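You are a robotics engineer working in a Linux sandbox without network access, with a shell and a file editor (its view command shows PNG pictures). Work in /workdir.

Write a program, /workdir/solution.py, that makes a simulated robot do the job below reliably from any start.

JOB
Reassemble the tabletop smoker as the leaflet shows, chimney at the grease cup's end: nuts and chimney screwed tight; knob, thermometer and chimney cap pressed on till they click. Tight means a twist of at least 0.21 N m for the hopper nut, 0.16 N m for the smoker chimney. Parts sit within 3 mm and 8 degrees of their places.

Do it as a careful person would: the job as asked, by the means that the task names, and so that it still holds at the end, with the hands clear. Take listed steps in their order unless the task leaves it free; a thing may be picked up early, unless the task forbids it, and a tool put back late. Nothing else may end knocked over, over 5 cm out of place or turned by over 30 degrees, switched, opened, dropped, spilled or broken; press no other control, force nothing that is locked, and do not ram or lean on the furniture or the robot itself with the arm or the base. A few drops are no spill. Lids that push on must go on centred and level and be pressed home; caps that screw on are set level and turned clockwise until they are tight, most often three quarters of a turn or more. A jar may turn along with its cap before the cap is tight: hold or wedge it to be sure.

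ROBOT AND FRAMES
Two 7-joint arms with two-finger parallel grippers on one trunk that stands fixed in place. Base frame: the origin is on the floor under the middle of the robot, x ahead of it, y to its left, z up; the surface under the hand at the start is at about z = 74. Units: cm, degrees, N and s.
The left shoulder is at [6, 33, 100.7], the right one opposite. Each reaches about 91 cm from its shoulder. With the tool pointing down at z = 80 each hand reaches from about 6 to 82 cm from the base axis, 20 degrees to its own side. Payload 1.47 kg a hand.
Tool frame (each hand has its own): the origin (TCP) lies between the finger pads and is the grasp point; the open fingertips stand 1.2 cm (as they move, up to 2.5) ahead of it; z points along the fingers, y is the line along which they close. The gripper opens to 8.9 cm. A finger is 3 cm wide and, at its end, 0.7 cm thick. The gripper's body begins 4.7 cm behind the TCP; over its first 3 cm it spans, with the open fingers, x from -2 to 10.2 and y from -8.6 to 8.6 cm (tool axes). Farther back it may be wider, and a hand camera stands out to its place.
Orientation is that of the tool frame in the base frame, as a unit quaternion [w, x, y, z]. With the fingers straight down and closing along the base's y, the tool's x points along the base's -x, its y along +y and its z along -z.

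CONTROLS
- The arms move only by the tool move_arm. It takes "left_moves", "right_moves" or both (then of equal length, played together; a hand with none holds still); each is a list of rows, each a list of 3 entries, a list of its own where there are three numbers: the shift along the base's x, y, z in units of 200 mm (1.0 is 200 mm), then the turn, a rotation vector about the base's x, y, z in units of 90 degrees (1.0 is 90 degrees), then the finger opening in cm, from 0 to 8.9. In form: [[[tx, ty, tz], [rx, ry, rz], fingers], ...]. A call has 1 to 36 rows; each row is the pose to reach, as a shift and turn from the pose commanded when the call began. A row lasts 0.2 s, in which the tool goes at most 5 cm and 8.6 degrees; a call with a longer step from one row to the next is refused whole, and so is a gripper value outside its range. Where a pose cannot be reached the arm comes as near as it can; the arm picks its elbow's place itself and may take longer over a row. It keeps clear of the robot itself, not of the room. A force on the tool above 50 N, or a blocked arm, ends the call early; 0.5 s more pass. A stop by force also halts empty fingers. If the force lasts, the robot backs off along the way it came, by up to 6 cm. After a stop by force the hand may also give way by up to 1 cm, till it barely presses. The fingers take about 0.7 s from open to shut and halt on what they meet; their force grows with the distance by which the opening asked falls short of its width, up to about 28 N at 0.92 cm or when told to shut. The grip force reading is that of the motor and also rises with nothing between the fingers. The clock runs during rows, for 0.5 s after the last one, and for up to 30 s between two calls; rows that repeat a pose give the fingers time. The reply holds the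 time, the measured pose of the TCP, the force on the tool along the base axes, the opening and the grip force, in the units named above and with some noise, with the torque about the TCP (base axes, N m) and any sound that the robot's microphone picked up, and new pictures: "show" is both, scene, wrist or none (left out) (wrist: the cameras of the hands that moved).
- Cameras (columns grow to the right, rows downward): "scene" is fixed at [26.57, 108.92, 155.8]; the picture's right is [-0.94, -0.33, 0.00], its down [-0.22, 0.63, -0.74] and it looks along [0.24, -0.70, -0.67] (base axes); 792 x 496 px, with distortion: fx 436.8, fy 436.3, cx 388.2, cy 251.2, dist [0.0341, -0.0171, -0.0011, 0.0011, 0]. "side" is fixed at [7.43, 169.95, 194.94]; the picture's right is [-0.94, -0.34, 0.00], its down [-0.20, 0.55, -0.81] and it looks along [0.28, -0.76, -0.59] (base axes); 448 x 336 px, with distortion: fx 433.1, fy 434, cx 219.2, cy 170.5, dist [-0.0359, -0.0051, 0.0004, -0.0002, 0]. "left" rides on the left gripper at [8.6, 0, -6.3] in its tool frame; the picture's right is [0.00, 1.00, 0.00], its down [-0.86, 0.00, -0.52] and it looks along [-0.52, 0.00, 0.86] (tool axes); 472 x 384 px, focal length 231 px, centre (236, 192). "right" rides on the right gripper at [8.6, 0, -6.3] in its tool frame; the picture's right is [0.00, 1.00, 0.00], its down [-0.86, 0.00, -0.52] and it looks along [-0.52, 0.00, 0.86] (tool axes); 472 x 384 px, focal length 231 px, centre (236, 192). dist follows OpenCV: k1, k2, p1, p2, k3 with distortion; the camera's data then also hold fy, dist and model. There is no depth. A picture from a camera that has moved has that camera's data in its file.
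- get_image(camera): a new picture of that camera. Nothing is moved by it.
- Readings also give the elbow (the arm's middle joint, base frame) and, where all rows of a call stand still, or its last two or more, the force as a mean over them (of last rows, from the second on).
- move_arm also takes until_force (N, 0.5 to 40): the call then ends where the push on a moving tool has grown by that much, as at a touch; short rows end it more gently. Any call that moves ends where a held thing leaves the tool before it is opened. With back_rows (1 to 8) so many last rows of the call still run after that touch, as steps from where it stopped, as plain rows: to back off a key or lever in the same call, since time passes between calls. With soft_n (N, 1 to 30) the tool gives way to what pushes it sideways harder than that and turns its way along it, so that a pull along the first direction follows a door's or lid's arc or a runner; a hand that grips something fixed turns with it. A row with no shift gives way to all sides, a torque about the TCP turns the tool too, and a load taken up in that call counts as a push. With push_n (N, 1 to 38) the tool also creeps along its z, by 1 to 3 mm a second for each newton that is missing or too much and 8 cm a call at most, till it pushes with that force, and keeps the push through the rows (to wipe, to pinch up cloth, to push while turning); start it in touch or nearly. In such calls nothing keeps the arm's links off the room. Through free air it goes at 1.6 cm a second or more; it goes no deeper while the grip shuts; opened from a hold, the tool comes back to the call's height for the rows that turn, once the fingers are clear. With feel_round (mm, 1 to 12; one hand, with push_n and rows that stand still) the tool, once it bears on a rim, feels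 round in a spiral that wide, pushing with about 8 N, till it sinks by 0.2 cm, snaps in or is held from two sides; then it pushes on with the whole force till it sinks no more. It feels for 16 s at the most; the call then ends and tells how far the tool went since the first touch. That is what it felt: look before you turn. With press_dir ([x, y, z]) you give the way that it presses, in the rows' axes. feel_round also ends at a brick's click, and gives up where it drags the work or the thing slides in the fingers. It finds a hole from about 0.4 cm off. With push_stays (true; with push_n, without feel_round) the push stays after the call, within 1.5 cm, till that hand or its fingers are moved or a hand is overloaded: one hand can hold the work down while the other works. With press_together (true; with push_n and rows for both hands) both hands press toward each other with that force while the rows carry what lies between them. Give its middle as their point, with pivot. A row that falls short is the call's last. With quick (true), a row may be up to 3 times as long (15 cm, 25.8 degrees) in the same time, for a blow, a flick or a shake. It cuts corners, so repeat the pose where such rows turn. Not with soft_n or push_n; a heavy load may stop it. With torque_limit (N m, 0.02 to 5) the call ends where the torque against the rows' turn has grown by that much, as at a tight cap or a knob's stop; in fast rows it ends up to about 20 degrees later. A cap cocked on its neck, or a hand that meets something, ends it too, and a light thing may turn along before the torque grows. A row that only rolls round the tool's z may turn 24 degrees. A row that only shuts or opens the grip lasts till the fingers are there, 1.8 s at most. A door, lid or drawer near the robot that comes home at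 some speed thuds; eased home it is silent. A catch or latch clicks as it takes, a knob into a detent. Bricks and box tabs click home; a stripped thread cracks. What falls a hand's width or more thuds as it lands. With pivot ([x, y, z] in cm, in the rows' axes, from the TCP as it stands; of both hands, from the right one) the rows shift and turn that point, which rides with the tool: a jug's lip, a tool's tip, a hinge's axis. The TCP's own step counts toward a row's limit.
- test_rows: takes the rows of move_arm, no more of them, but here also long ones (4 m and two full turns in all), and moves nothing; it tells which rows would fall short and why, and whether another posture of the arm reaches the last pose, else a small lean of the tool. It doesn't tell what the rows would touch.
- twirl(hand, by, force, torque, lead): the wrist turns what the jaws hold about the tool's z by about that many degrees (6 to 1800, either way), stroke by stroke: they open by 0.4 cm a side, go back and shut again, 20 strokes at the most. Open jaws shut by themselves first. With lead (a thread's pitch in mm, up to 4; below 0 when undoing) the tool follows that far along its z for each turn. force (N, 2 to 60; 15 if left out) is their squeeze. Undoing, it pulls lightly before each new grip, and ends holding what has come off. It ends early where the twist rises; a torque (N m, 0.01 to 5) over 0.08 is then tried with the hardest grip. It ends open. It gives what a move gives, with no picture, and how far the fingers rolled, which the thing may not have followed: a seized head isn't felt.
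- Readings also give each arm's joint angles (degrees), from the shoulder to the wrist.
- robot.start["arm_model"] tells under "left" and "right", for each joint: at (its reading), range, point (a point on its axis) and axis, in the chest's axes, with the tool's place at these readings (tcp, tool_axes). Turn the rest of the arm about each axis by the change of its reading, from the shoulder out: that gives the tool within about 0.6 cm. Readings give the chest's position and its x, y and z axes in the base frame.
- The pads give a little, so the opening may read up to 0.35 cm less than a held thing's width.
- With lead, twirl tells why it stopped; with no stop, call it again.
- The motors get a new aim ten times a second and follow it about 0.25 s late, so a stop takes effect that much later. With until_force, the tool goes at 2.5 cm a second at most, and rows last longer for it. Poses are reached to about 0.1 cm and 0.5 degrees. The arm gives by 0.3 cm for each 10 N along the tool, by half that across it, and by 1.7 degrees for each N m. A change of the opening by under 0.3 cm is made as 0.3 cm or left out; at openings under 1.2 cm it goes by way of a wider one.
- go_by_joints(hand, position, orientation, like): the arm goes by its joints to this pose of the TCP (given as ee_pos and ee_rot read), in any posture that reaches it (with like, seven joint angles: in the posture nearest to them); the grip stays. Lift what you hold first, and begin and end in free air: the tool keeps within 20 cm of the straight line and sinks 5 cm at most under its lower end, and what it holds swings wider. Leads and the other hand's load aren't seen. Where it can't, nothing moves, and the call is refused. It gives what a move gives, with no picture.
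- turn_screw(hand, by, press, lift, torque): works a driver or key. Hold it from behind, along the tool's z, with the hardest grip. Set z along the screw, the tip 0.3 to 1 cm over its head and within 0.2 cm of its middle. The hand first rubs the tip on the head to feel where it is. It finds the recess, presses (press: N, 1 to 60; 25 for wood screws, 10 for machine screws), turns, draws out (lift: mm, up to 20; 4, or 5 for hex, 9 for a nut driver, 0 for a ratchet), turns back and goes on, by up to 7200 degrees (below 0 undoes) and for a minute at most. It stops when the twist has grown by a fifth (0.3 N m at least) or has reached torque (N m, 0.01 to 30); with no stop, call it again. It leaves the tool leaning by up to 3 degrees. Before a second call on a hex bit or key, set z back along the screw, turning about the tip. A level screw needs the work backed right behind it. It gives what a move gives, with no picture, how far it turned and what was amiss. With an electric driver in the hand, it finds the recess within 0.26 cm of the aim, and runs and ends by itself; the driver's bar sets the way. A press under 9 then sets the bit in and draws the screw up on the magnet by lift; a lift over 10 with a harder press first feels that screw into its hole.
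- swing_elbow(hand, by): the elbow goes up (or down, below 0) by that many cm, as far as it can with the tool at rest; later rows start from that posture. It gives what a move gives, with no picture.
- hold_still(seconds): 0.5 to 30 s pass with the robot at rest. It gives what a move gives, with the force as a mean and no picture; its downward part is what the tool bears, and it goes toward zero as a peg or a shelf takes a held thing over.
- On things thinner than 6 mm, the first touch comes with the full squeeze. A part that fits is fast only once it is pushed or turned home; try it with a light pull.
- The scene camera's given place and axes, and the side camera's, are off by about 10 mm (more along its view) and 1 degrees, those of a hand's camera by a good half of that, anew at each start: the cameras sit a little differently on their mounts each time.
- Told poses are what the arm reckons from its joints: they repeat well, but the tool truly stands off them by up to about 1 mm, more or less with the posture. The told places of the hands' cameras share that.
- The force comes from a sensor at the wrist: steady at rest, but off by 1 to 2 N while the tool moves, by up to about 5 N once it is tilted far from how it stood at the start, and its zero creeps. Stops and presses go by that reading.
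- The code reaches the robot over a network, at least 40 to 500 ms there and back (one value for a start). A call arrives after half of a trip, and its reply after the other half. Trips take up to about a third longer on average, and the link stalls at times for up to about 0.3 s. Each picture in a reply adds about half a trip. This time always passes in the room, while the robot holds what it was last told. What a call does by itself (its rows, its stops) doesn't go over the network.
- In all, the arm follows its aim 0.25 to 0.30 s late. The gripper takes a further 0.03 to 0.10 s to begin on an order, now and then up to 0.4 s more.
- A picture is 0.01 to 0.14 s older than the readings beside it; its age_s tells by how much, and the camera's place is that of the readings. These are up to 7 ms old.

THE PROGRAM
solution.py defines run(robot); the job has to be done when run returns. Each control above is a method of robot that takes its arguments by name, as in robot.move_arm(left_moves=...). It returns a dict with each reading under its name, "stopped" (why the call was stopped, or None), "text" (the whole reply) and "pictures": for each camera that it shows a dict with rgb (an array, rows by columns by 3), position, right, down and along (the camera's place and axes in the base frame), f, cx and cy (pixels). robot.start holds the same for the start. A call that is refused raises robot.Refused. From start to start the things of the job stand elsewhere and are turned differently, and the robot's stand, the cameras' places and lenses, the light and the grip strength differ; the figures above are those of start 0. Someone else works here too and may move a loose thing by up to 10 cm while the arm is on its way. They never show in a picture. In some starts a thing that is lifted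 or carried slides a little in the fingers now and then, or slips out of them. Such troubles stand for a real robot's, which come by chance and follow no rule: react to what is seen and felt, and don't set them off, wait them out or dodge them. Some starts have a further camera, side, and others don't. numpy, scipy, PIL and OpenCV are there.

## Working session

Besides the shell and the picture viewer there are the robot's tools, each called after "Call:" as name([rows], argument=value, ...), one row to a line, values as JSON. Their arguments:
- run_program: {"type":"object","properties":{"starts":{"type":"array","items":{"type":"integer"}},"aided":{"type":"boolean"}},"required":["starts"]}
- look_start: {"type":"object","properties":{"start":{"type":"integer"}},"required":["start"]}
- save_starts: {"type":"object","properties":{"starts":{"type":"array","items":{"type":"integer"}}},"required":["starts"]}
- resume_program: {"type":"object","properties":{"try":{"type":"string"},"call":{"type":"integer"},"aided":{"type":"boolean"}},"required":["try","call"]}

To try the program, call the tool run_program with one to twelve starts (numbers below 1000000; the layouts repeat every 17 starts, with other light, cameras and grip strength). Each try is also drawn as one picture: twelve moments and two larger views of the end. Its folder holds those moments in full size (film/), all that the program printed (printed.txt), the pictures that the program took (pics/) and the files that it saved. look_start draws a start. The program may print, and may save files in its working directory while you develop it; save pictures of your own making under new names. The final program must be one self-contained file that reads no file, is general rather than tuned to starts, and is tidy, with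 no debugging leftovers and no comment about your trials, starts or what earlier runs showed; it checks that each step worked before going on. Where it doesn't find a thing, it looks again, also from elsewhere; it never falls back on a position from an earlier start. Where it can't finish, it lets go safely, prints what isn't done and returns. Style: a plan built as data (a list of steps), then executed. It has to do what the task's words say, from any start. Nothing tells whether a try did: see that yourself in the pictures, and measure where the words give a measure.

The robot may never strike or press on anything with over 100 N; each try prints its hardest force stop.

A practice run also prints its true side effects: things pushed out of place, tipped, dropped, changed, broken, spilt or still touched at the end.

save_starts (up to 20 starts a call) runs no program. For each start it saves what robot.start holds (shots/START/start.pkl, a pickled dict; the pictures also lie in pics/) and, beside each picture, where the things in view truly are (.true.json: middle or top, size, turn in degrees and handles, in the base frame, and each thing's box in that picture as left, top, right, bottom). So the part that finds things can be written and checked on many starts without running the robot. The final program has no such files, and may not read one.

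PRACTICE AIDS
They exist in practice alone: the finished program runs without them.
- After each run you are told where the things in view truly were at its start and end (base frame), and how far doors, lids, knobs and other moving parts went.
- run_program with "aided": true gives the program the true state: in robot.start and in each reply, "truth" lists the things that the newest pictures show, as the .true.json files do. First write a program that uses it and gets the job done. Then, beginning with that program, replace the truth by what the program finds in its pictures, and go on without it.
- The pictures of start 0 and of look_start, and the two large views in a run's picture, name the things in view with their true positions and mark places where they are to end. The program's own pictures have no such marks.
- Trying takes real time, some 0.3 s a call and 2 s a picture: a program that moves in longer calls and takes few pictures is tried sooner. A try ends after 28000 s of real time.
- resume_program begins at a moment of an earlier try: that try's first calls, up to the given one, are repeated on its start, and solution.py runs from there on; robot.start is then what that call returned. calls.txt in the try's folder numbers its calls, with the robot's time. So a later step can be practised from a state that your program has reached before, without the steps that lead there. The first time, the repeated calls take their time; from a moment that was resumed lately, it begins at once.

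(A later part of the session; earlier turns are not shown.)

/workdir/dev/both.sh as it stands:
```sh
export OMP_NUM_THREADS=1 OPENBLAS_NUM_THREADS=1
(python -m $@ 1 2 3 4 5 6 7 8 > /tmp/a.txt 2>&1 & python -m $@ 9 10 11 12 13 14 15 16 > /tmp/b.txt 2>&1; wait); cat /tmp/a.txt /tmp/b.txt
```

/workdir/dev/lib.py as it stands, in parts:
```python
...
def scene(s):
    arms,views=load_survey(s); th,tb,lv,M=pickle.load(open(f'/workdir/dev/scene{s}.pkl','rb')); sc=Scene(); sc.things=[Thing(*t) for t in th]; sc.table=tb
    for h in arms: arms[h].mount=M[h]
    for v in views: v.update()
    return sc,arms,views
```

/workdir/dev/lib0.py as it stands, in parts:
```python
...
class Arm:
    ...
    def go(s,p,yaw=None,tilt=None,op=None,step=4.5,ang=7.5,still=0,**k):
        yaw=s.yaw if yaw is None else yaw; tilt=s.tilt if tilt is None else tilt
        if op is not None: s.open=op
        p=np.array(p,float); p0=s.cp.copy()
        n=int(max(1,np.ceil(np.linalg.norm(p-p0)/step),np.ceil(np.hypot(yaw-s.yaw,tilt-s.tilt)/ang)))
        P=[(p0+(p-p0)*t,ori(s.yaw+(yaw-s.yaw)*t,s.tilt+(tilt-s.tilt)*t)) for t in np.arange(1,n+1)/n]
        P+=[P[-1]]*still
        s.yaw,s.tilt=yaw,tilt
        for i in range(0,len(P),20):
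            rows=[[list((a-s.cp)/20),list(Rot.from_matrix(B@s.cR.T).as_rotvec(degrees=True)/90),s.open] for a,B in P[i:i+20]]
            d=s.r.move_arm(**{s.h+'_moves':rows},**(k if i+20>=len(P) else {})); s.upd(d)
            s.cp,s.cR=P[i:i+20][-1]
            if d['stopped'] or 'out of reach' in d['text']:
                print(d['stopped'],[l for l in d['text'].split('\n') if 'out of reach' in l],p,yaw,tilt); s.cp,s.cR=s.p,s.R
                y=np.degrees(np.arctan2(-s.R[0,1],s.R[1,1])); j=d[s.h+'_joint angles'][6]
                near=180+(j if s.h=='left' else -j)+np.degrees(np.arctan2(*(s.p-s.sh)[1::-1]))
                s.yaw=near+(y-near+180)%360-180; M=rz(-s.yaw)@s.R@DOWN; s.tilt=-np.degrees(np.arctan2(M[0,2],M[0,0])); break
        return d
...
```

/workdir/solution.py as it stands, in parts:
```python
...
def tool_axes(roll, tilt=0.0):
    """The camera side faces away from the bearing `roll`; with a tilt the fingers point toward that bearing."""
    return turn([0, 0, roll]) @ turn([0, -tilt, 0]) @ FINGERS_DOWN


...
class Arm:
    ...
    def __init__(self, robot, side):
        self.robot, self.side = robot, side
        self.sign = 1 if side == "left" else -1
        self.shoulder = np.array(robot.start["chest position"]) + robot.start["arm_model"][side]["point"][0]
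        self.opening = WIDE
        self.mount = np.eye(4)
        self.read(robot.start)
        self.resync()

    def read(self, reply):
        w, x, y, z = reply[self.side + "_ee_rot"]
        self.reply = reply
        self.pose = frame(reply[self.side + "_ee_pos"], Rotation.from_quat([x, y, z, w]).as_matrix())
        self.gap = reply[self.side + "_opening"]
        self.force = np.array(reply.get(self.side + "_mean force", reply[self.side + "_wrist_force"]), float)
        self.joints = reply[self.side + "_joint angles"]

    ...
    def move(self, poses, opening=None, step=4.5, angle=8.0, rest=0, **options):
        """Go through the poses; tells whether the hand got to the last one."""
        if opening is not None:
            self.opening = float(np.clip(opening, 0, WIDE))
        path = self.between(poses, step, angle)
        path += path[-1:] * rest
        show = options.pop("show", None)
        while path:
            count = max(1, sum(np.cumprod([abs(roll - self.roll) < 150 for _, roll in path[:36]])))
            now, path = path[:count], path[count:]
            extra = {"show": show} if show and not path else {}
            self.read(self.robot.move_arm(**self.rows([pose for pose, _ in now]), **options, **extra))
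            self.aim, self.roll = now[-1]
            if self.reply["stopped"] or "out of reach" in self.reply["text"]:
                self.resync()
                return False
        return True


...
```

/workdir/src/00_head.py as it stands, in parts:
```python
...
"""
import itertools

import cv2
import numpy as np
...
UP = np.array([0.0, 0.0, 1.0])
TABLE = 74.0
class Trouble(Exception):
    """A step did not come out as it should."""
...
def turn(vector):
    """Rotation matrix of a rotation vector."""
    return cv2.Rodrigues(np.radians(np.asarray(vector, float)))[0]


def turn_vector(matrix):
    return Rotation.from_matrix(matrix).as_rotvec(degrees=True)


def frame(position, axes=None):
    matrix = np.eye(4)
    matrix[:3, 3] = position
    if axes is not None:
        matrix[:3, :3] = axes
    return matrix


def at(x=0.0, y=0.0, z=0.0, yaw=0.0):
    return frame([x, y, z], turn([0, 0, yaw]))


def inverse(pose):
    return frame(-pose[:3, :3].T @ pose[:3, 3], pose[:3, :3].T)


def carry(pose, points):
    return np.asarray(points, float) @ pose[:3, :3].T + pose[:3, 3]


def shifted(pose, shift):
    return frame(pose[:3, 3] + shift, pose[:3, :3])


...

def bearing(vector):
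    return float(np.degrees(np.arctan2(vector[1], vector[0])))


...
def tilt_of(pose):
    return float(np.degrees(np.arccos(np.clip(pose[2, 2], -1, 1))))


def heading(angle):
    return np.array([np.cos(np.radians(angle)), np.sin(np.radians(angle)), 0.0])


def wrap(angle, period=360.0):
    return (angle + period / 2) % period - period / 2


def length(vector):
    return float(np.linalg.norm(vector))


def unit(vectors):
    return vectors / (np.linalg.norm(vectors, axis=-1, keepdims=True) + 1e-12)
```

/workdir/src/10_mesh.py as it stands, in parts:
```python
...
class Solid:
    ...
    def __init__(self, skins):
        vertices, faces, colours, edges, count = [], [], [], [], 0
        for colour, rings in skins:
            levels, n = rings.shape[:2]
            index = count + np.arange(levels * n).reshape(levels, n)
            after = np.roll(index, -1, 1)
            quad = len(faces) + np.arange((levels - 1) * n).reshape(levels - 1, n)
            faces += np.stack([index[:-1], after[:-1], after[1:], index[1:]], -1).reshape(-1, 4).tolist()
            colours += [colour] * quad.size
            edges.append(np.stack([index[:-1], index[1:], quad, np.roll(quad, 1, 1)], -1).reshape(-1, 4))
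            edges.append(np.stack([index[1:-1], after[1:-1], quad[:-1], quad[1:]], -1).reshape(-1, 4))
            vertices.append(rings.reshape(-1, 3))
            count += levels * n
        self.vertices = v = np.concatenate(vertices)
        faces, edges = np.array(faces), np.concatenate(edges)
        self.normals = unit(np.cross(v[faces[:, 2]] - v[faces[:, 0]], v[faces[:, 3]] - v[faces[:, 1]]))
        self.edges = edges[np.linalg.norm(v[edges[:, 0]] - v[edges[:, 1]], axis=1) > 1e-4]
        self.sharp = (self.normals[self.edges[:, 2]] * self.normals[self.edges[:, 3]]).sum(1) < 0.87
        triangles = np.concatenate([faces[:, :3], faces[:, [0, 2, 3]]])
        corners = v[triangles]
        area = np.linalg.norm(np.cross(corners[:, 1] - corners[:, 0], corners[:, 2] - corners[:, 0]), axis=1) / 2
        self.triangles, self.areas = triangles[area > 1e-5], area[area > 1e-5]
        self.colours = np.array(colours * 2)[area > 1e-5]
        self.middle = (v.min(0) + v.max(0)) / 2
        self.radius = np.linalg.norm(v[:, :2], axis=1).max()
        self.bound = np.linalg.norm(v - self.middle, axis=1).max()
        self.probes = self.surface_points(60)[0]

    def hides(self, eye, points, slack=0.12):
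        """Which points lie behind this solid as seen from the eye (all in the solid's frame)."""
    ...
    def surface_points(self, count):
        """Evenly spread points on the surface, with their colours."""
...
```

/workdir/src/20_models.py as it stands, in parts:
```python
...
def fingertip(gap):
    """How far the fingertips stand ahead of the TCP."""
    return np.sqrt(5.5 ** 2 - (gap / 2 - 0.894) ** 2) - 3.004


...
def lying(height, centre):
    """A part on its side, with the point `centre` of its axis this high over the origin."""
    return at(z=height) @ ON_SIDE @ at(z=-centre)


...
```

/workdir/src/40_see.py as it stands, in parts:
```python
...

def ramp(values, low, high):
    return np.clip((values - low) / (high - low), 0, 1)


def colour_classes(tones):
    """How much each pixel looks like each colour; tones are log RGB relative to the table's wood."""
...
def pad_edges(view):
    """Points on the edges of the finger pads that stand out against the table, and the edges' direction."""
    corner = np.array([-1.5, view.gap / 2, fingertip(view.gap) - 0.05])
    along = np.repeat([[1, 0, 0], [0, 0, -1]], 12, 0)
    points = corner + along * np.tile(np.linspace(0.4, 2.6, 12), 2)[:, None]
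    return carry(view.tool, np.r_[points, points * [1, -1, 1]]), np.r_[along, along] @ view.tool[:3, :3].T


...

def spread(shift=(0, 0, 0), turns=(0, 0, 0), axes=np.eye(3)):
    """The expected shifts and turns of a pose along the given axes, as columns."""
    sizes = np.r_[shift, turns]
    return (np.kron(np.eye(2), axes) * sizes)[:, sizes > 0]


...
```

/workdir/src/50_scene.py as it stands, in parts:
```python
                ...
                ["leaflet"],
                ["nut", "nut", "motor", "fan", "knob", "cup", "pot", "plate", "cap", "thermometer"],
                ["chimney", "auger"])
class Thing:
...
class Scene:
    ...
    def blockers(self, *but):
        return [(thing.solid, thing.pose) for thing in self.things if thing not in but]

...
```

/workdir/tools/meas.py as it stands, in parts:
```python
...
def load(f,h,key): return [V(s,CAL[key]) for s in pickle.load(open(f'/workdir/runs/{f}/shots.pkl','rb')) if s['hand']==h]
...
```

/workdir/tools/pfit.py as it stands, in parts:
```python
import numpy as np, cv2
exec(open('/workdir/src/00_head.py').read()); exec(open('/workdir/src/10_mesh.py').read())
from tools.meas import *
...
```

```bash
cd /workdir && python - <<'E'
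s=open('src/40_see.py').read()
s=s.replace("corner = np.array([-1.5, view.gap / 2, fingertip(view.gap) - 0.05])","corner = np.array([-1.5, view.gap / 2 + 0.025, fingertip(view.gap) - 0.05])")
s=s.replace('''def spread(shift=(0, 0, 0), turns=(0, 0, 0), axes=np.eye(3)):
    """The expected shifts and turns of a pose along the given axes, as columns."""
    sizes = np.r_[shift, turns]
    return (np.kron(np.eye(2), axes) * sizes)[:, sizes > 0]
''','''def spread(shift=(0, 0, 0), turns=(0, 0, 0), axes=np.eye(3), lever=(0, 0, 0)):
    """The expected shifts and turns of a pose, as columns; the lever leads from the turns' pivot to its origin."""
    sizes, modes = np.r_[shift, turns], np.kron(np.eye(2), axes)
    modes[:3, 3:] = np.radians(np.cross(axes.T, lever)).T
    return (modes * sizes)[:, sizes > 0]
''')
open('src/40_see.py','w').write(s)
s=open('src/10_mesh.py').read()
s=s.replace("        self.probes = self.surface_points(60)[0]\n","        self.probes = self.surface_points(60)[0]\n        self.dust = self.surface_points(int(30 * area.sum()))[0].astype(np.float32)\n")
open('src/10_mesh.py','w').write(s)
s=open('src/00_head.py').read()
s=s.replace("import itertools\n","import itertools\nfrom collections import namedtuple\n")
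s=s.replace('''def bearing(vector):
    return float(np.degrees(np.arctan2(vector[1], vector[0])))
''','''def bearing(vectors):
    return np.degrees(np.arctan2(vectors[..., 1], vectors[..., 0]))
''')
s=s.replace('''def unit(vectors):''','''def ramp(values, low, high):
    return np.clip((values - low) / (high - low), 0, 1)


def unit(vectors):''')
open('src/00_head.py','w').write(s)
s=open('src/40_see.py').read()
s=s.replace('''def ramp(values, low, high):
    return np.clip((values - low) / (high - low), 0, 1)


''','')
open('src/40_see.py','w').write(s)
E
cat > src/30_arm.py <<'E'


# ---------------------------------------------------------------- arms

FINGERS_DOWN = np.diag([-1.0, 1.0, -1.0])
CAMERA = frame([8.6, 0, -6.3], np.array([[0, 1, 0], [-0.855, 0, -0.5185], [-0.5185, 0, 0.855]]).T)
CAMERA_PITCH = 31.2
WIDE = 8.9
WRIST_BACK, WRIST_ASIDE = 24.7, 7.6
NEAREST, FARTHEST = 19.0, 64.3


def tool_axes(roll, tilt=0.0):
    """The camera side faces away from the bearing `roll`; with a tilt the fingers point toward that bearing."""
    return turn([0, 0, roll]) @ turn([0, -tilt, 0]) @ FINGERS_DOWN


def roll_of(tools):
    """A tool's orientation is this roll about the vertical, followed by a lean."""
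    across, along = tools[..., :3, 0], tools[..., :3, 2]
    return bearing(-across - along * across[..., 2:] / (1.000001 - along[..., 2:]))


def lean_of(tool):
    axis = np.cross(-UP, tool[:3, 2])
    return unit(axis) * np.degrees(np.arctan2(length(axis), -tool[2, 2]))


class Arm:
    """One arm: knows what it reaches, keeps its commanded pose and turns lists of poses into rows."""

    def __init__(self, robot, side):
        self.robot, self.side = robot, side
        self.sign = 1 if side == "left" else -1
        self.shoulder = np.array(robot.start["chest position"]) + robot.start["arm_model"][side]["point"][0]
        self.opening, self.load, self.parked = WIDE, None, False
        self.mount, self.wood = np.eye(4), None
        self.read(robot.start)
        self.resync()

    def read(self, reply):
        w, x, y, z = reply[self.side + "_ee_rot"]
        self.reply = reply
        self.pose = frame(reply[self.side + "_ee_pos"], Rotation.from_quat([x, y, z, w]).as_matrix())
        self.gap = reply[self.side + "_opening"]
        self.force = np.array(reply.get(self.side + "_mean force", reply[self.side + "_wrist_force"]), float)
        self.joints = reply[self.side + "_joint angles"]

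    def resync(self):
        self.aim = self.pose
        near = self.middle_roll(self.pose) + self.sign * self.joints[6]
        self.roll = near + wrap(roll_of(self.pose) - near)

    def middle_roll(self, tools):
        """The roll at which the last joint is in the middle of its range; the elbow swings out across the chest."""
        azimuth = bearing(tools[..., :3, 3] - self.shoulder)
        return azimuth + 180 + self.sign * 45 * ramp(-self.sign * azimuth, 35, 65)

    def roll_for(self, tool):
        middle = self.middle_roll(tool)
        return middle + wrap(roll_of(tool) - middle)

    def wrist(self, tools):
        return tools[..., :3, 3] - WRIST_BACK * tools[..., :3, 2]

    def spans(self, tools):
        """How far the arm is stretched at these poses, and the level distance of the wrist from the shoulder."""
        along, wrist = tools[..., :3, 2], self.wrist(tools) - self.shoulder
        inward = unit(along * (wrist * along).sum(-1, keepdims=True) - wrist)
        return np.linalg.norm(wrist + WRIST_ASIDE * inward, axis=-1), np.linalg.norm(wrist[..., :2], axis=-1)

    def strain(self, tools):
        """How awkward these poses are for the arm; infinite where they are out of its reach."""
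        stretch, near = self.spans(tools)
        twist = np.abs(wrap(roll_of(tools) - self.middle_roll(tools)))
        across = ramp(-self.sign * bearing(tools[..., :3, 3] - self.shoulder), 45, 70)
        cost = 2 * ramp(stretch, 58, FARTHEST) + 2 * ramp(near, 25, NEAREST) + (twist / 120) ** 4 + twist / 400 + 4 * across
        return np.where((stretch < FARTHEST) & (near > NEAREST) & (twist < 150) & (tools[..., 2, 2] < -0.4), cost, np.inf)

    def within_reach(self, tool):
        """The pose, moved toward or away from the shoulder as far as the arm needs it."""
        outward = heading(bearing(self.wrist(tool) - self.shoulder))
        for _ in range(4):
            stretch, near = self.spans(tool)
            tool = shifted(tool, outward * (max(NEAREST - near, 0) - max(stretch - FARTHEST, 0)))
        return tool

    def between(self, poses, step, angle):
        """Closely spaced (pose, unwrapped roll) pairs through the poses."""
        last, last_roll, path = self.aim, self.roll, []
        for pose in poses:
            lean0, lean1, change = lean_of(last), lean_of(pose), wrap(roll_of(pose) - last_roll)
            roll = last_roll + change if abs(change) < 25 else self.roll_for(pose)
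            swing = np.hypot(length(lean1 - lean0), roll - last_roll)
            count = int(max(1, np.ceil(length(pose[:3, 3] - last[:3, 3]) / step), np.ceil(swing / angle)))
            for t in np.arange(1, count + 1) / count:
                now = last_roll + t * (roll - last_roll)
                axes = turn(lean0 + t * (lean1 - lean0)) @ tool_axes(now)
                path.append((frame(last[:3, 3] + t * (pose[:3, 3] - last[:3, 3]), axes), now))
            last, last_roll = pose, roll
        return path

    def rows(self, poses):
        return {self.side + "_moves": [
            [((pose[:3, 3] - self.aim[:3, 3]) / 20).tolist(),
             (turn_vector(pose[:3, :3] @ self.aim[:3, :3].T) / 90).tolist(), float(self.opening)] for pose in poses]}

    def move(self, poses, opening=None, step=4.5, angle=7.5, rest=0, **options):
        """Go through the poses; tells whether the hand got to the last one."""
        if opening is not None:
            self.opening = float(np.clip(opening, 0, WIDE))
        path = self.between(poses, step, angle)
        path += path[-1:] * rest
        self.parked = False
        while path:
            count = max(1, sum(np.cumprod([abs(roll - self.roll) < 150 for _, roll in path[:36]])))
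            now, path = path[:count], path[count:]
            self.read(self.robot.move_arm(**self.rows([pose for pose, _ in now]), **options))
            self.aim, self.roll = now[-1]
            if self.reply["stopped"] or "out of reach" in self.reply["text"]:
                self.resync()
                return False
        return True

    def stay(self, rows, **options):
        return self.move([self.aim], rest=rows - 1, **options)
E
cat > src/60_plan.py <<'E'


# ---------------------------------------------------------------- room to move

def box_points(low, high, spacing):
    """A grid of points on the faces of a box."""
    lines = [np.linspace(a, b, 1 + int(np.ceil((b - a) / spacing))) for a, b in zip(low, high)]
    points = np.stack(np.meshgrid(*lines), -1).reshape(-1, 3)
    return points[((points == low) | (points == high)).any(1)]


def hand_points(gap):
    """Points on the outside of the fingers, the gripper and its camera, in the tool's frame."""
    tip, side = fingertip(gap), gap / 2
    half = np.concatenate([
        box_points((-1.5, side + 0.4, tip - 2), (1.5, side + 0.7, tip), 0.75),
        box_points((-1.6, side + 0.4, tip - 3.9), (1.6, side + 1.1, tip - 2), 1.1),
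        box_points((-1.6, side + 0.3, tip - 7.5), (1.6, side + 4.1, tip - 4.4), 1.7),
        box_points((-2.2, 0, -8), (2.2, 5, -4.7), 1.7),
        box_points((6.8, 0, -9.5), (10.6, 2, -4.7), 1.7),
        box_points((-3.9, 0, -23), (3.9, 5, -8), 3),
        box_points((-6.3, 0, -16), (-3.9, 2, -11), 3)])
    return np.r_[half, half * [1, -1, 1]].astype(np.float32)


class Relief:
    """The heights of things on a grid, as they are and widened by three margins."""
    CELL = 0.25
    EXACT, CLOSE, NEAR, FAR = range(4)

    def __init__(self, placed):
        self.size = (np.subtract(*WORKSPACE[::-1]) / self.CELL).astype(int)
        heights = np.full(self.size.prod(), TABLE, np.float32)
        for solid, pose in placed:
            points = carry(pose, solid.dust)
            points = points[np.argsort(points[:, 2])]
            cells = self.cells(points)
            heights[cells] = np.maximum(heights[cells], points[:, 2])
        discs = [cv2.getStructuringElement(cv2.MORPH_ELLIPSE, (n, n)) for n in (1, 5, 11, 23)]
        self.maps = [cv2.dilate(heights.reshape(self.size), disc).ravel() for disc in discs]

    def cells(self, points):
        i, j = (np.clip((points[..., k] - WORKSPACE[0][k]) / self.CELL, 0, self.size[k] - 1).astype(np.int32) for k in (0, 1))
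        return i * self.size[1] + j

    def depths(self, tools, body):
        """For each margin and each pose, how deep the body's points lie under the heights."""
        result = [np.zeros((4, 0))]
        for k in range(0, len(tools), 200):
            some = tools[k:k + 200].astype(np.float32)
            points = body @ some[:, :3, :3].transpose(0, 2, 1) + some[:, None, :3, 3]
            cells = self.cells(points)
            result.append([(heights[cells] - points[..., 2]).max(1) for heights in self.maps])
        return np.concatenate(result, 1)

    def forearm_depth(self, arm, tools):
        share = np.linspace(0, 0.6, 14)[:, None]
        points = arm.wrist(tools)[:, None] * (1 - share) + arm.shoulder * share
        return (self.maps[self.FAR][self.cells(points)] + 6.5 - points[..., 2]).max(1)


def effort(arm, tools, gap, rise, relief, own=None):
    """How hard it is to come down from `rise` to each pose; `own` is the relief of the part to be gripped."""
    cost = np.maximum(arm.strain(tools), arm.strain(tools + frame(rise * UP) - np.eye(4)))
    within, body = np.isfinite(cost), hand_points(gap)
    tools = tools[within]
    depths = relief.depths(tools, body)
    blocked = (depths[Relief.EXACT] > -0.1) | (relief.forearm_depth(arm, tools) > 0)
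    if own:
        blocked |= own.depths(tools, body)[Relief.EXACT] > 0
    camera = relief.depths(tools, body[np.abs(body[:, 0]) > 2.1])[Relief.NEAR]
    cost[within] += np.where(blocked, np.inf, 3 * ramp(depths[Relief.CLOSE], -0.2, 0.3)
                             + ramp(depths[Relief.NEAR], -0.2, 0.5) + 4 * ramp(camera, -1.5, 0))
    return cost


def flight(arm, goal, relief, step, angle):
    """Poses that lead the hand and its load over everything on the table to the goal."""
    body = hand_points(max(arm.gap, arm.opening))
    if arm.load:
        body = np.r_[body, carry(arm.load.hold, arm.load.solid.surface_points(400)[0]).astype(np.float32)]
    path = np.array([arm.aim] + [pose for pose, _ in arm.between([goal], step, angle)])
    for _ in range(3):
        needs = path[:, 2, 3] + np.maximum(relief.depths(path, body)[Relief.FAR] + 1.5, relief.forearm_depth(arm, path) + 1)
        apart = np.abs(np.subtract.outer(*[np.arange(len(path))] * 2))
        path[:, 2, 3] = np.maximum(path[:, 2, 3], (needs - 2.5 * np.maximum(apart - 1, 0)).max(1))
        path = np.array([arm.within_reach(pose) for pose in path])
    first, last = ([[pose] * 2 if pose[2, 3] > end[2, 3] + 1 else [] for pose, end in ((path[0], arm.aim), (path[-1], goal))])
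    return first + list(path[1:]) + last + [goal]


# ---------------------------------------------------------------- grips

Pinch = namedtuple("Pinch", "width tools costs")
PITCHES = (0, 10, -10, 20, -20, 30, -30, 38, -38, 45, -45, 52, -52, 58, -58)
ALL_ROUND = tuple(range(0, 360, 20))


def pinch(width, low, high, yaws=ALL_ROUND, x=0.0, leans=(0,), rest=UPRIGHT, cost=0.0):
    """Tool poses in a part's frame whose pads hold the stretch from low to high; at yaw 0 they close along y."""
    pad = box_points((-1.5, 0, fingertip(width) - 3.5), (1.5, 0, fingertip(width)), 0.1)
    tools, costs = [], []
    for pitch in PITCHES:
        points = pad @ tool_axes(0, pitch).T
        height = low - points[:, 2].min()
        tool = frame([-points[points[:, 2] + height < high, 0].mean(), 0, height], tool_axes(0, pitch))
        for yaw, lean in itertools.product(yaws, leans):
            leaning = frame((high - width / 2) * UP, turn([lean, 0, 0])) @ at(z=width / 2 - high)
            tools.append(inverse(rest) @ at(x, yaw=yaw) @ leaning @ tool)
            costs.append(cost + 0.07 * np.hypot(pitch, lean))
    return Pinch(width, np.array(tools), np.array(costs))


ALONG_X, ALONG_Y = (90, 270), (0, 180)
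GRIPS = {
    "knob": [pinch(3.0, 0.35, 1.8)],
    "fan": [pinch(2.0, 3.2, 5.6, ALONG_Y)],
    "motor": [pinch(4.03, 2.15, 4.3, ALONG_X), pinch(3.94, 2.15, 4.55, ALONG_Y, cost=0.5)],
    "auger": [pinch(2.5, -0.7, 1.25, ALONG_Y)],
    "hopper": [pinch(0.3, 6.7, 9.1, ALONG_X, x=5.35), pinch(0.3, 6.7, 9.1, ALONG_X, x=-5.35)],
    "nut": [pinch(2.92, 0.3, 1.45)],
    "guard": [pinch(0.39, 0.65, 2.4, ALONG_X), pinch(3.2, 0.65, 2.4, ALONG_Y, cost=2)],
    "cover": [pinch(2.36, 1.15, 3.0)],
    "cup": [pinch(4.4, 3.0, 4.8)],
    "pot": [pinch(5.6, 1.6, 3.6)],
    "plate": [pinch(0.98, 2.3, 4.0)],
    "baffle": [pinch(0.3, 5.1, 6.25, ALONG_Y), pinch(4.0, 5.1, 6.25, ALONG_X, cost=2)],
    "pan": [pinch(0.3, 0.55, 1.8, ALONG_Y), pinch(6.0, 0.55, 1.8, ALONG_X, cost=2)],
    "grate": [pinch(0.43, 0.7, 2.4, ALONG_X), pinch(3.5, 0.7, 2.4, ALONG_Y, cost=2)],
    "hood": [pinch(1.28, 8.4, 10.64, ALONG_Y, leans=PITCHES)],
    "thermometer": [pinch(3.86, 2.85, 3.9)],
    "chimney": [pinch(3.6, 4.0, 6.5), pinch(3.6, 0.35, 3.3, ALONG_Y, x=1.0, rest=lying(1.8, 3.25))],
    "cap": [pinch(1.96, 1.4, 2.36)],
}
HOVER, OPEN_BY, LET_GO_BY = 6.0, 1.6, 0.7
Move = namedtuple("Move", "cost arm width grip goal")


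def grip_frame(thing):
    """The thing's pose without the roll of a lying cylinder, which makes no difference to a grip."""
    if thing.kind != "auger":
        return thing.pose
    axis = thing.pose[:3, 0]
    side = unit(np.cross(UP, axis))
    return frame(thing.pose[:3, 3], np.array([axis, side, np.cross(axis, side)]).T)


class Router:
    """Chooses the arm and the grip for carrying a part, and a place on the table to change them."""

    def __init__(self, scene, arms, thing):
        self.scene, self.arms, self.thing = scene, arms, thing
        self.relief, self.own = Relief(scene.blockers(thing)), Relief([(thing.solid, thing.pose)])
        self.hands = list(itertools.product(arms, GRIPS[thing.kind]))

    def efforts(self, poses, slack, rise, own=None, sweep=(0,)):
        """One row for each pose of the part, one column for each arm and grip."""
        return np.concatenate([
            np.max([effort(arm, (np.array(poses) @ at(yaw=-a))[:, None] @ grips.tools, grips.width + slack, rise, self.relief, own)
                    for a in sweep], 0) + grips.costs / 2 for arm, grips in self.hands], 1)

    def cheapest(self, costs, goals):
        row, column = np.unravel_index(costs.argmin(), costs.shape)
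        arm, width, grip = [(arm, grips.width, tool) for arm, grips in self.hands for tool in grips.tools][column]
        return Move(costs[row, column], arm, width, grip, goals[row])

    def spots(self, rest):
        """Free places on the table for the part, in this way of resting."""
        solid = self.thing.solid
        radius = np.linalg.norm(carry(rest, solid.vertices)[:, :2], axis=1).max()
        free = (self.relief.maps[Relief.EXACT] <= TABLE).reshape(self.relief.size).astype(np.uint8)
        corners = (self.scene.table - WORKSPACE[0]) / Relief.CELL
        free &= cv2.fillPoly(np.zeros_like(free), [corners[:, ::-1].astype(np.int32)], 1)
        room = cv2.distanceTransform(free, cv2.DIST_L2, 5)[::8, ::8] * Relief.CELL - radius
        cells = np.argwhere(room > 1.5)
        places = WORKSPACE[0] + 8 * Relief.CELL * cells
        reach = np.array([np.linalg.norm(places - arm.shoulder[:2], axis=1) for arm in self.arms])
        order = np.argsort(np.abs(reach - 48).min(0) / 4 + reach.max(0) / 6 - np.minimum(room[tuple(cells.T)], 7))
        chosen = []
        for place in places[order]:
            if len(chosen) < 14 and all(length(place - other) > 7 for other in chosen):
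                chosen.append(place)
        yaws = range(0, 360, 20) if rest is not UPRIGHT or RESTS[self.thing.kind][0][1] else [0]
        return [at(*place, self.scene.level, yaw) @ rest for place in chosen for yaw in yaws]

    def next_move(self, goals, rise, sweep=(0,)):
        """The move to one of the goals, or else to a place from which they are reached."""
        start = grip_frame(self.thing)
        taking = self.efforts([start], LET_GO_BY if self.thing.fitted else OPEN_BY, HOVER, self.own)
        putting = self.efforts(goals, LET_GO_BY, rise, sweep=sweep)
        direct = self.cheapest(taking + putting, goals)
        if direct.cost < 9:
            return direct, True
        rest = lying(1.8, 3.25) if tilt_of(start) > 60 else at(z=1.25) if self.thing.kind == "auger" else UPRIGHT
        spots = self.spots(rest) if self.thing.kind != "thermometer" else []
        if spots:
            there = self.efforts(spots, OPEN_BY, HOVER)
            away = np.array([length(spot[:3, 3] - start[:3, 3]) / 40 for spot in spots])
            relay = self.cheapest(taking + there + ((there + putting.min(0)).min(1) + away + 3)[:, None], spots)
            if relay.cost < direct.cost:
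                return relay, False
        if np.isinf(direct.cost):
            raise Trouble(f"no arm can bring the {self.thing.kind} to its place")
        return direct, True
E
cat > dev/plan.py <<'E'
from dev.lib import *
import sys
SEATS=[("knob",at(28.3,-7.3,6.9),2),("fan",at(28.25,8.25,6.85),2),("motor",at(28.3,0,6.85),2),("auger",at(19.5,0,5.8),3),("hopper",at(19.5,0,6.85),3.5),("nut",at(19.5,9.2,14.05),3),("nut",at(19.5,-9.2,14.05),3),("guard",at(19.5,0,13),4),("cover",at(19.5,0,15.45),2),("cup",at(-16.8,0,2.7),3),("pot",at(0,0,2.9),2),("plate",at(0,0,3.15),4.5),("baffle",at(0,0,2.9),5),("pan",at(0,0,9.4),5),("grate",at(6.4,0,11.6),3),("grate",at(-6.4,0,11.6),3),("hood",at(0,0,13.4,180),2),("thermometer",at(8.8,-1.2,17.56),4),("chimney",at(-9.2,1.2,20.1),2.5),("cap",at(-9.2,1.2,27.1),2.5)]
def do(s):
    sc,arms,views=scene(s); arms=list(arms.values()); sm=sc.all('smoker')[0].pose; out=[]; t=time.time()
    if not sc.all('leaflet'): sc.things.append(Thing('leaflet',at(sm[0,3]+23,sm[1,3]-9,TABLE)))
    for kind,seat,rise in SEATS:
        c=[t for t in sc.all(kind) if not t.fitted]
        if not c: out.append(kind+':MISSING'); continue
        th=c[0]; per=RESTS[kind][0][1] or 20; goals=[sm@seat@at(yaw=a) for a in range(0,360,per)]; txt=kind+':'
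        for hop in range(4):
            r=Router(sc,arms,th)
            try:
                if tilt_of(th.pose)>60 and kind=='chimney': m,fin=r.next_move([p@at(yaw=a) for p in r.spots(UPRIGHT) for a in range(0,360,30)],HOVER); fin=False
                else: m,fin=r.next_move(goals,rise,(0,45,90) if kind in('nut','chimney') else (0,))
            except Trouble: txt+='FAIL'; th.pose=goals[0]; break
            tl=length(lean_of(grip_frame(th)@m.grip)); txt+='%s%s(%.0f)'%(m.arm.side[0],'%.0f'%tl if tl>1 else '',m.cost); th.pose=m.goal
            if fin: break
        th.fitted=True
        if len(txt)>len(kind)+5 or m.cost>5: out.append(txt)
    print(s,'%.0fs'%(time.time()-t),' '.join(out))
for s in sys.argv[1:]: do(int(s))
E
sh dev/both.sh dev.det; sh dev/both.sh dev.plan
```

```text
1 12+2s  lvl 73.97 bias [ 0. -0.] sd [0.05 0.03] BAD [] weak [('leaflet', 0.56, 0.52), ('chimney', 0.39, 0.33)]
2 12+2s  lvl 73.99 bias [0.03 0.07] sd [0.04 0.06] BAD [] weak [('leaflet', 0.51, 0.44), ('chimney', 0.54, 0.47)]
3 12+2s  lvl 73.95 bias [-0.01 -0.02] sd [0.04 0.07] BAD [] weak [('leaflet', 0.53, 0.43), ('chimney', 0.59, 0.52)]
4 12+2s  lvl 74.02 bias [0.08 0.05] sd [0.04 0.04] BAD [] weak [('leaflet', 0.61, 0.53), ('chimney', 0.49, 0.44)]
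5 11+2s  lvl 73.95 bias [0.03 0.02] sd [0.04 0.05] BAD [('auger', [-0.1, -0.3], 0), ('fan', [-0.0, 0.1], -3)] weak [('leaflet', 0.59, 0.5)]
6 11+2s  lvl 73.95 bias [-0.07  0.02] sd [0.03 0.05] BAD [('auger', [40.0, -57.0], 23)] weak [('leaflet', 0.48, 0.37), ('chimney', 0.52, 0.45), ('auger', 0.17, 0.15)]
7 11+2s ['cradle'] lvl 73.94 bias [-0.04  0.  ] sd [0.05 0.07] BAD [] weak [('leaflet', 0.53, 0.45), ('chimney', 0.46, 0.4)]
8 11+2s  lvl 74.04 bias [ 0.06 -0.03] sd [0.04 0.06] BAD [] weak [('leaflet', 0.56, 0.46), ('auger', 0.57, 0.46), ('chimney', 0.43, 0.4)]
9 12+2s  lvl 73.98 bias [-0.03  0.  ] sd [0.04 0.05] BAD [('fan', [-0.0, -0.0], -3)] weak [('leaflet', 0.55, 0.44), ('chimney', 0.45, 0.4)]
10 12+3s  lvl 74.01 bias [-0.04 -0.03] sd [0.04 0.04] BAD [('fan', [-0.1, -0.1], 2)] weak [('leaflet', 0.56, 0.45), ('chimney', 0.58, 0.51)]
11 12+2s  lvl 73.99 bias [-0.05  0.  ] sd [0.04 0.06] BAD [('auger', [-0.5, -1.1], 0)] weak [('leaflet', 0.52, 0.39), ('chimney', 0.41, 0.36)]
12 11+2s ['cap'] lvl 73.91 bias [-0.05  0.06] sd [0.06 0.04] BAD [('fan', [-0.1, 0.1], -2), ('pot', [42.7, -4.0], 0), ('hood', [-0.2, 0.2], 0)] weak [('stand', 0.29, 0.15), ('leaflet', 0.42, 0.33), ('pot', 0.26, 0.17), ('chimney', 0.33, 0.3)]
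13 11+2s  lvl 73.92 bias [-0.08  0.03] sd [0.03 0.07] BAD [('auger', [0.4, -0.0], 2)] weak [('leaflet', 0.57, 0.52), ('chimney', 0.32, 0.28)]
14 11+2s  lvl 73.99 bias [0.03 0.1 ] sd [0.05 0.04] BAD [] weak [('leaflet', 0.64, 0.51), ('chimney', 0.46, 0.39)]
15 11+2s  lvl 73.99 bias [-0.07 -0.12] sd [0.07 0.06] BAD [] weak [('leaflet', 0.34, 0.33), ('plate', 0.47, 0.37), ('auger', 0.49, 0.37), ('chimney', 0.47, 0.36)]
16 11+2s  lvl 74.01 bias [0.02 0.04] sd [0.04 0.07] BAD [] weak [('chimney', 0.5, 0.42)]
1 2s auger:l10(3) cup:l10(1) grate:r20(2) grate:r38(5) hood:l38(3) thermometer:r20(3) chimney:l30(4)l(0)
2 2s fan:r10(4) motor:l20(6) auger:r15(7) nut:r30(3) guard:r10(1) cover:r10(1) cup:l10(1) grate:r38(6) grate:r52(5) hood:l60(8) thermometer:FAIL chimney:l30(3)l(1) cap:l10(1)
3 2s auger:r11(7) nut:r20(3) cup:l10(3) plate:l30(4) grate:r30(6) grate:r45(4) hood:l52(8) thermometer:FAIL chimney:l52(5)l10(1) cap:l10(1)
4 2s fan:r20(3) auger:r10(3) cup:l10(1) grate:r10(1) grate:r30(3) hood:l31(3) thermometer:r30(5) chimney:l30(2)l(0)
5 2s fan:l10(2) auger:r17(4) cup:l10(3) pot:l20(2) grate:r10(1) grate:r30(4) hood:l22(2) thermometer:l(6)
6 3s fan:l30(5) motor:l38(3) auger:r22(3) cup:l10(1) grate:r20(2) hood:l30(4) thermometer:r30(3) chimney:l(6)l30(2)l(0)
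7 2s fan:l30(8) motor:l10(1) auger:r10(3) cup:l10(1) plate:r10(5) grate:r10(1) grate:r30(5) hood:l30(3) thermometer:l10(1) chimney:l45(7)l(0)
8 2s fan:r10(1) auger:r14(4) nut:r20(2) cup:l10(1) grate:r20(2) grate:r45(4) hood:l39(4) chimney:l30(4)l60(2)
9 2s knob:r10(1) fan:r30(4) auger:r9(3) cup:l10(1) grate:r20(2) grate:r30(3) hood:l20(3) thermometer:l20(4) chimney:l30(2)l(0)
10 2s fan:r20(2) motor:l38(4) auger:r20(7) nut:r10(1) cup:l20(2) grate:r10(1) grate:r30(4) hood:l20(2) thermometer:l10(1) chimney:l30(4)l(0)
11 2s knob:r10(2) motor:r38(3) auger:r9(3) nut:r10(1) cup:l10(1) grate:r10(1) grate:r30(2) hood:l31(3) thermometer:l52(13) chimney:l30(3)l60(2)
12 3s motor:l38(3) auger:l10(4) hopper:r10(1) nut:r38(5) guard:r20(2) cover:r20(2) cup:l10(10) pot:FAIL plate:l20(14)l30(4) grate:r45(5) grate:r45(12)l30(3) cap:MISSING
13 2s fan:l10(3) auger:r27(5) nut:r10(1) cup:l10(3) pot:l20(3) grate:r30(6) hood:l30(2) thermometer:l20(5) chimney:l30(3)l(0)
14 2s knob:r10(1) fan:l30(3) motor:r10(3) auger:r10(4) nut:r10(1) nut:r10(1) cup:l10(1) plate:l(5) hood:l14(2) thermometer:r10(3) chimney:l30(4)l(0)
15 2s fan:r30(3) motor:l20(3) auger:r19(8) cup:l10(2) plate:l30(5) grate:r20(2) grate:r10(1) hood:l30(4) thermometer:r10(7) chimney:l30(2)l(0)
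16 2s auger:r10(3) nut:r30(2) cup:l20(2) plate:l30(4) grate:r52(6) hood:l46(4) chimney:l52(4)l10(1) cap:l10(1)
```

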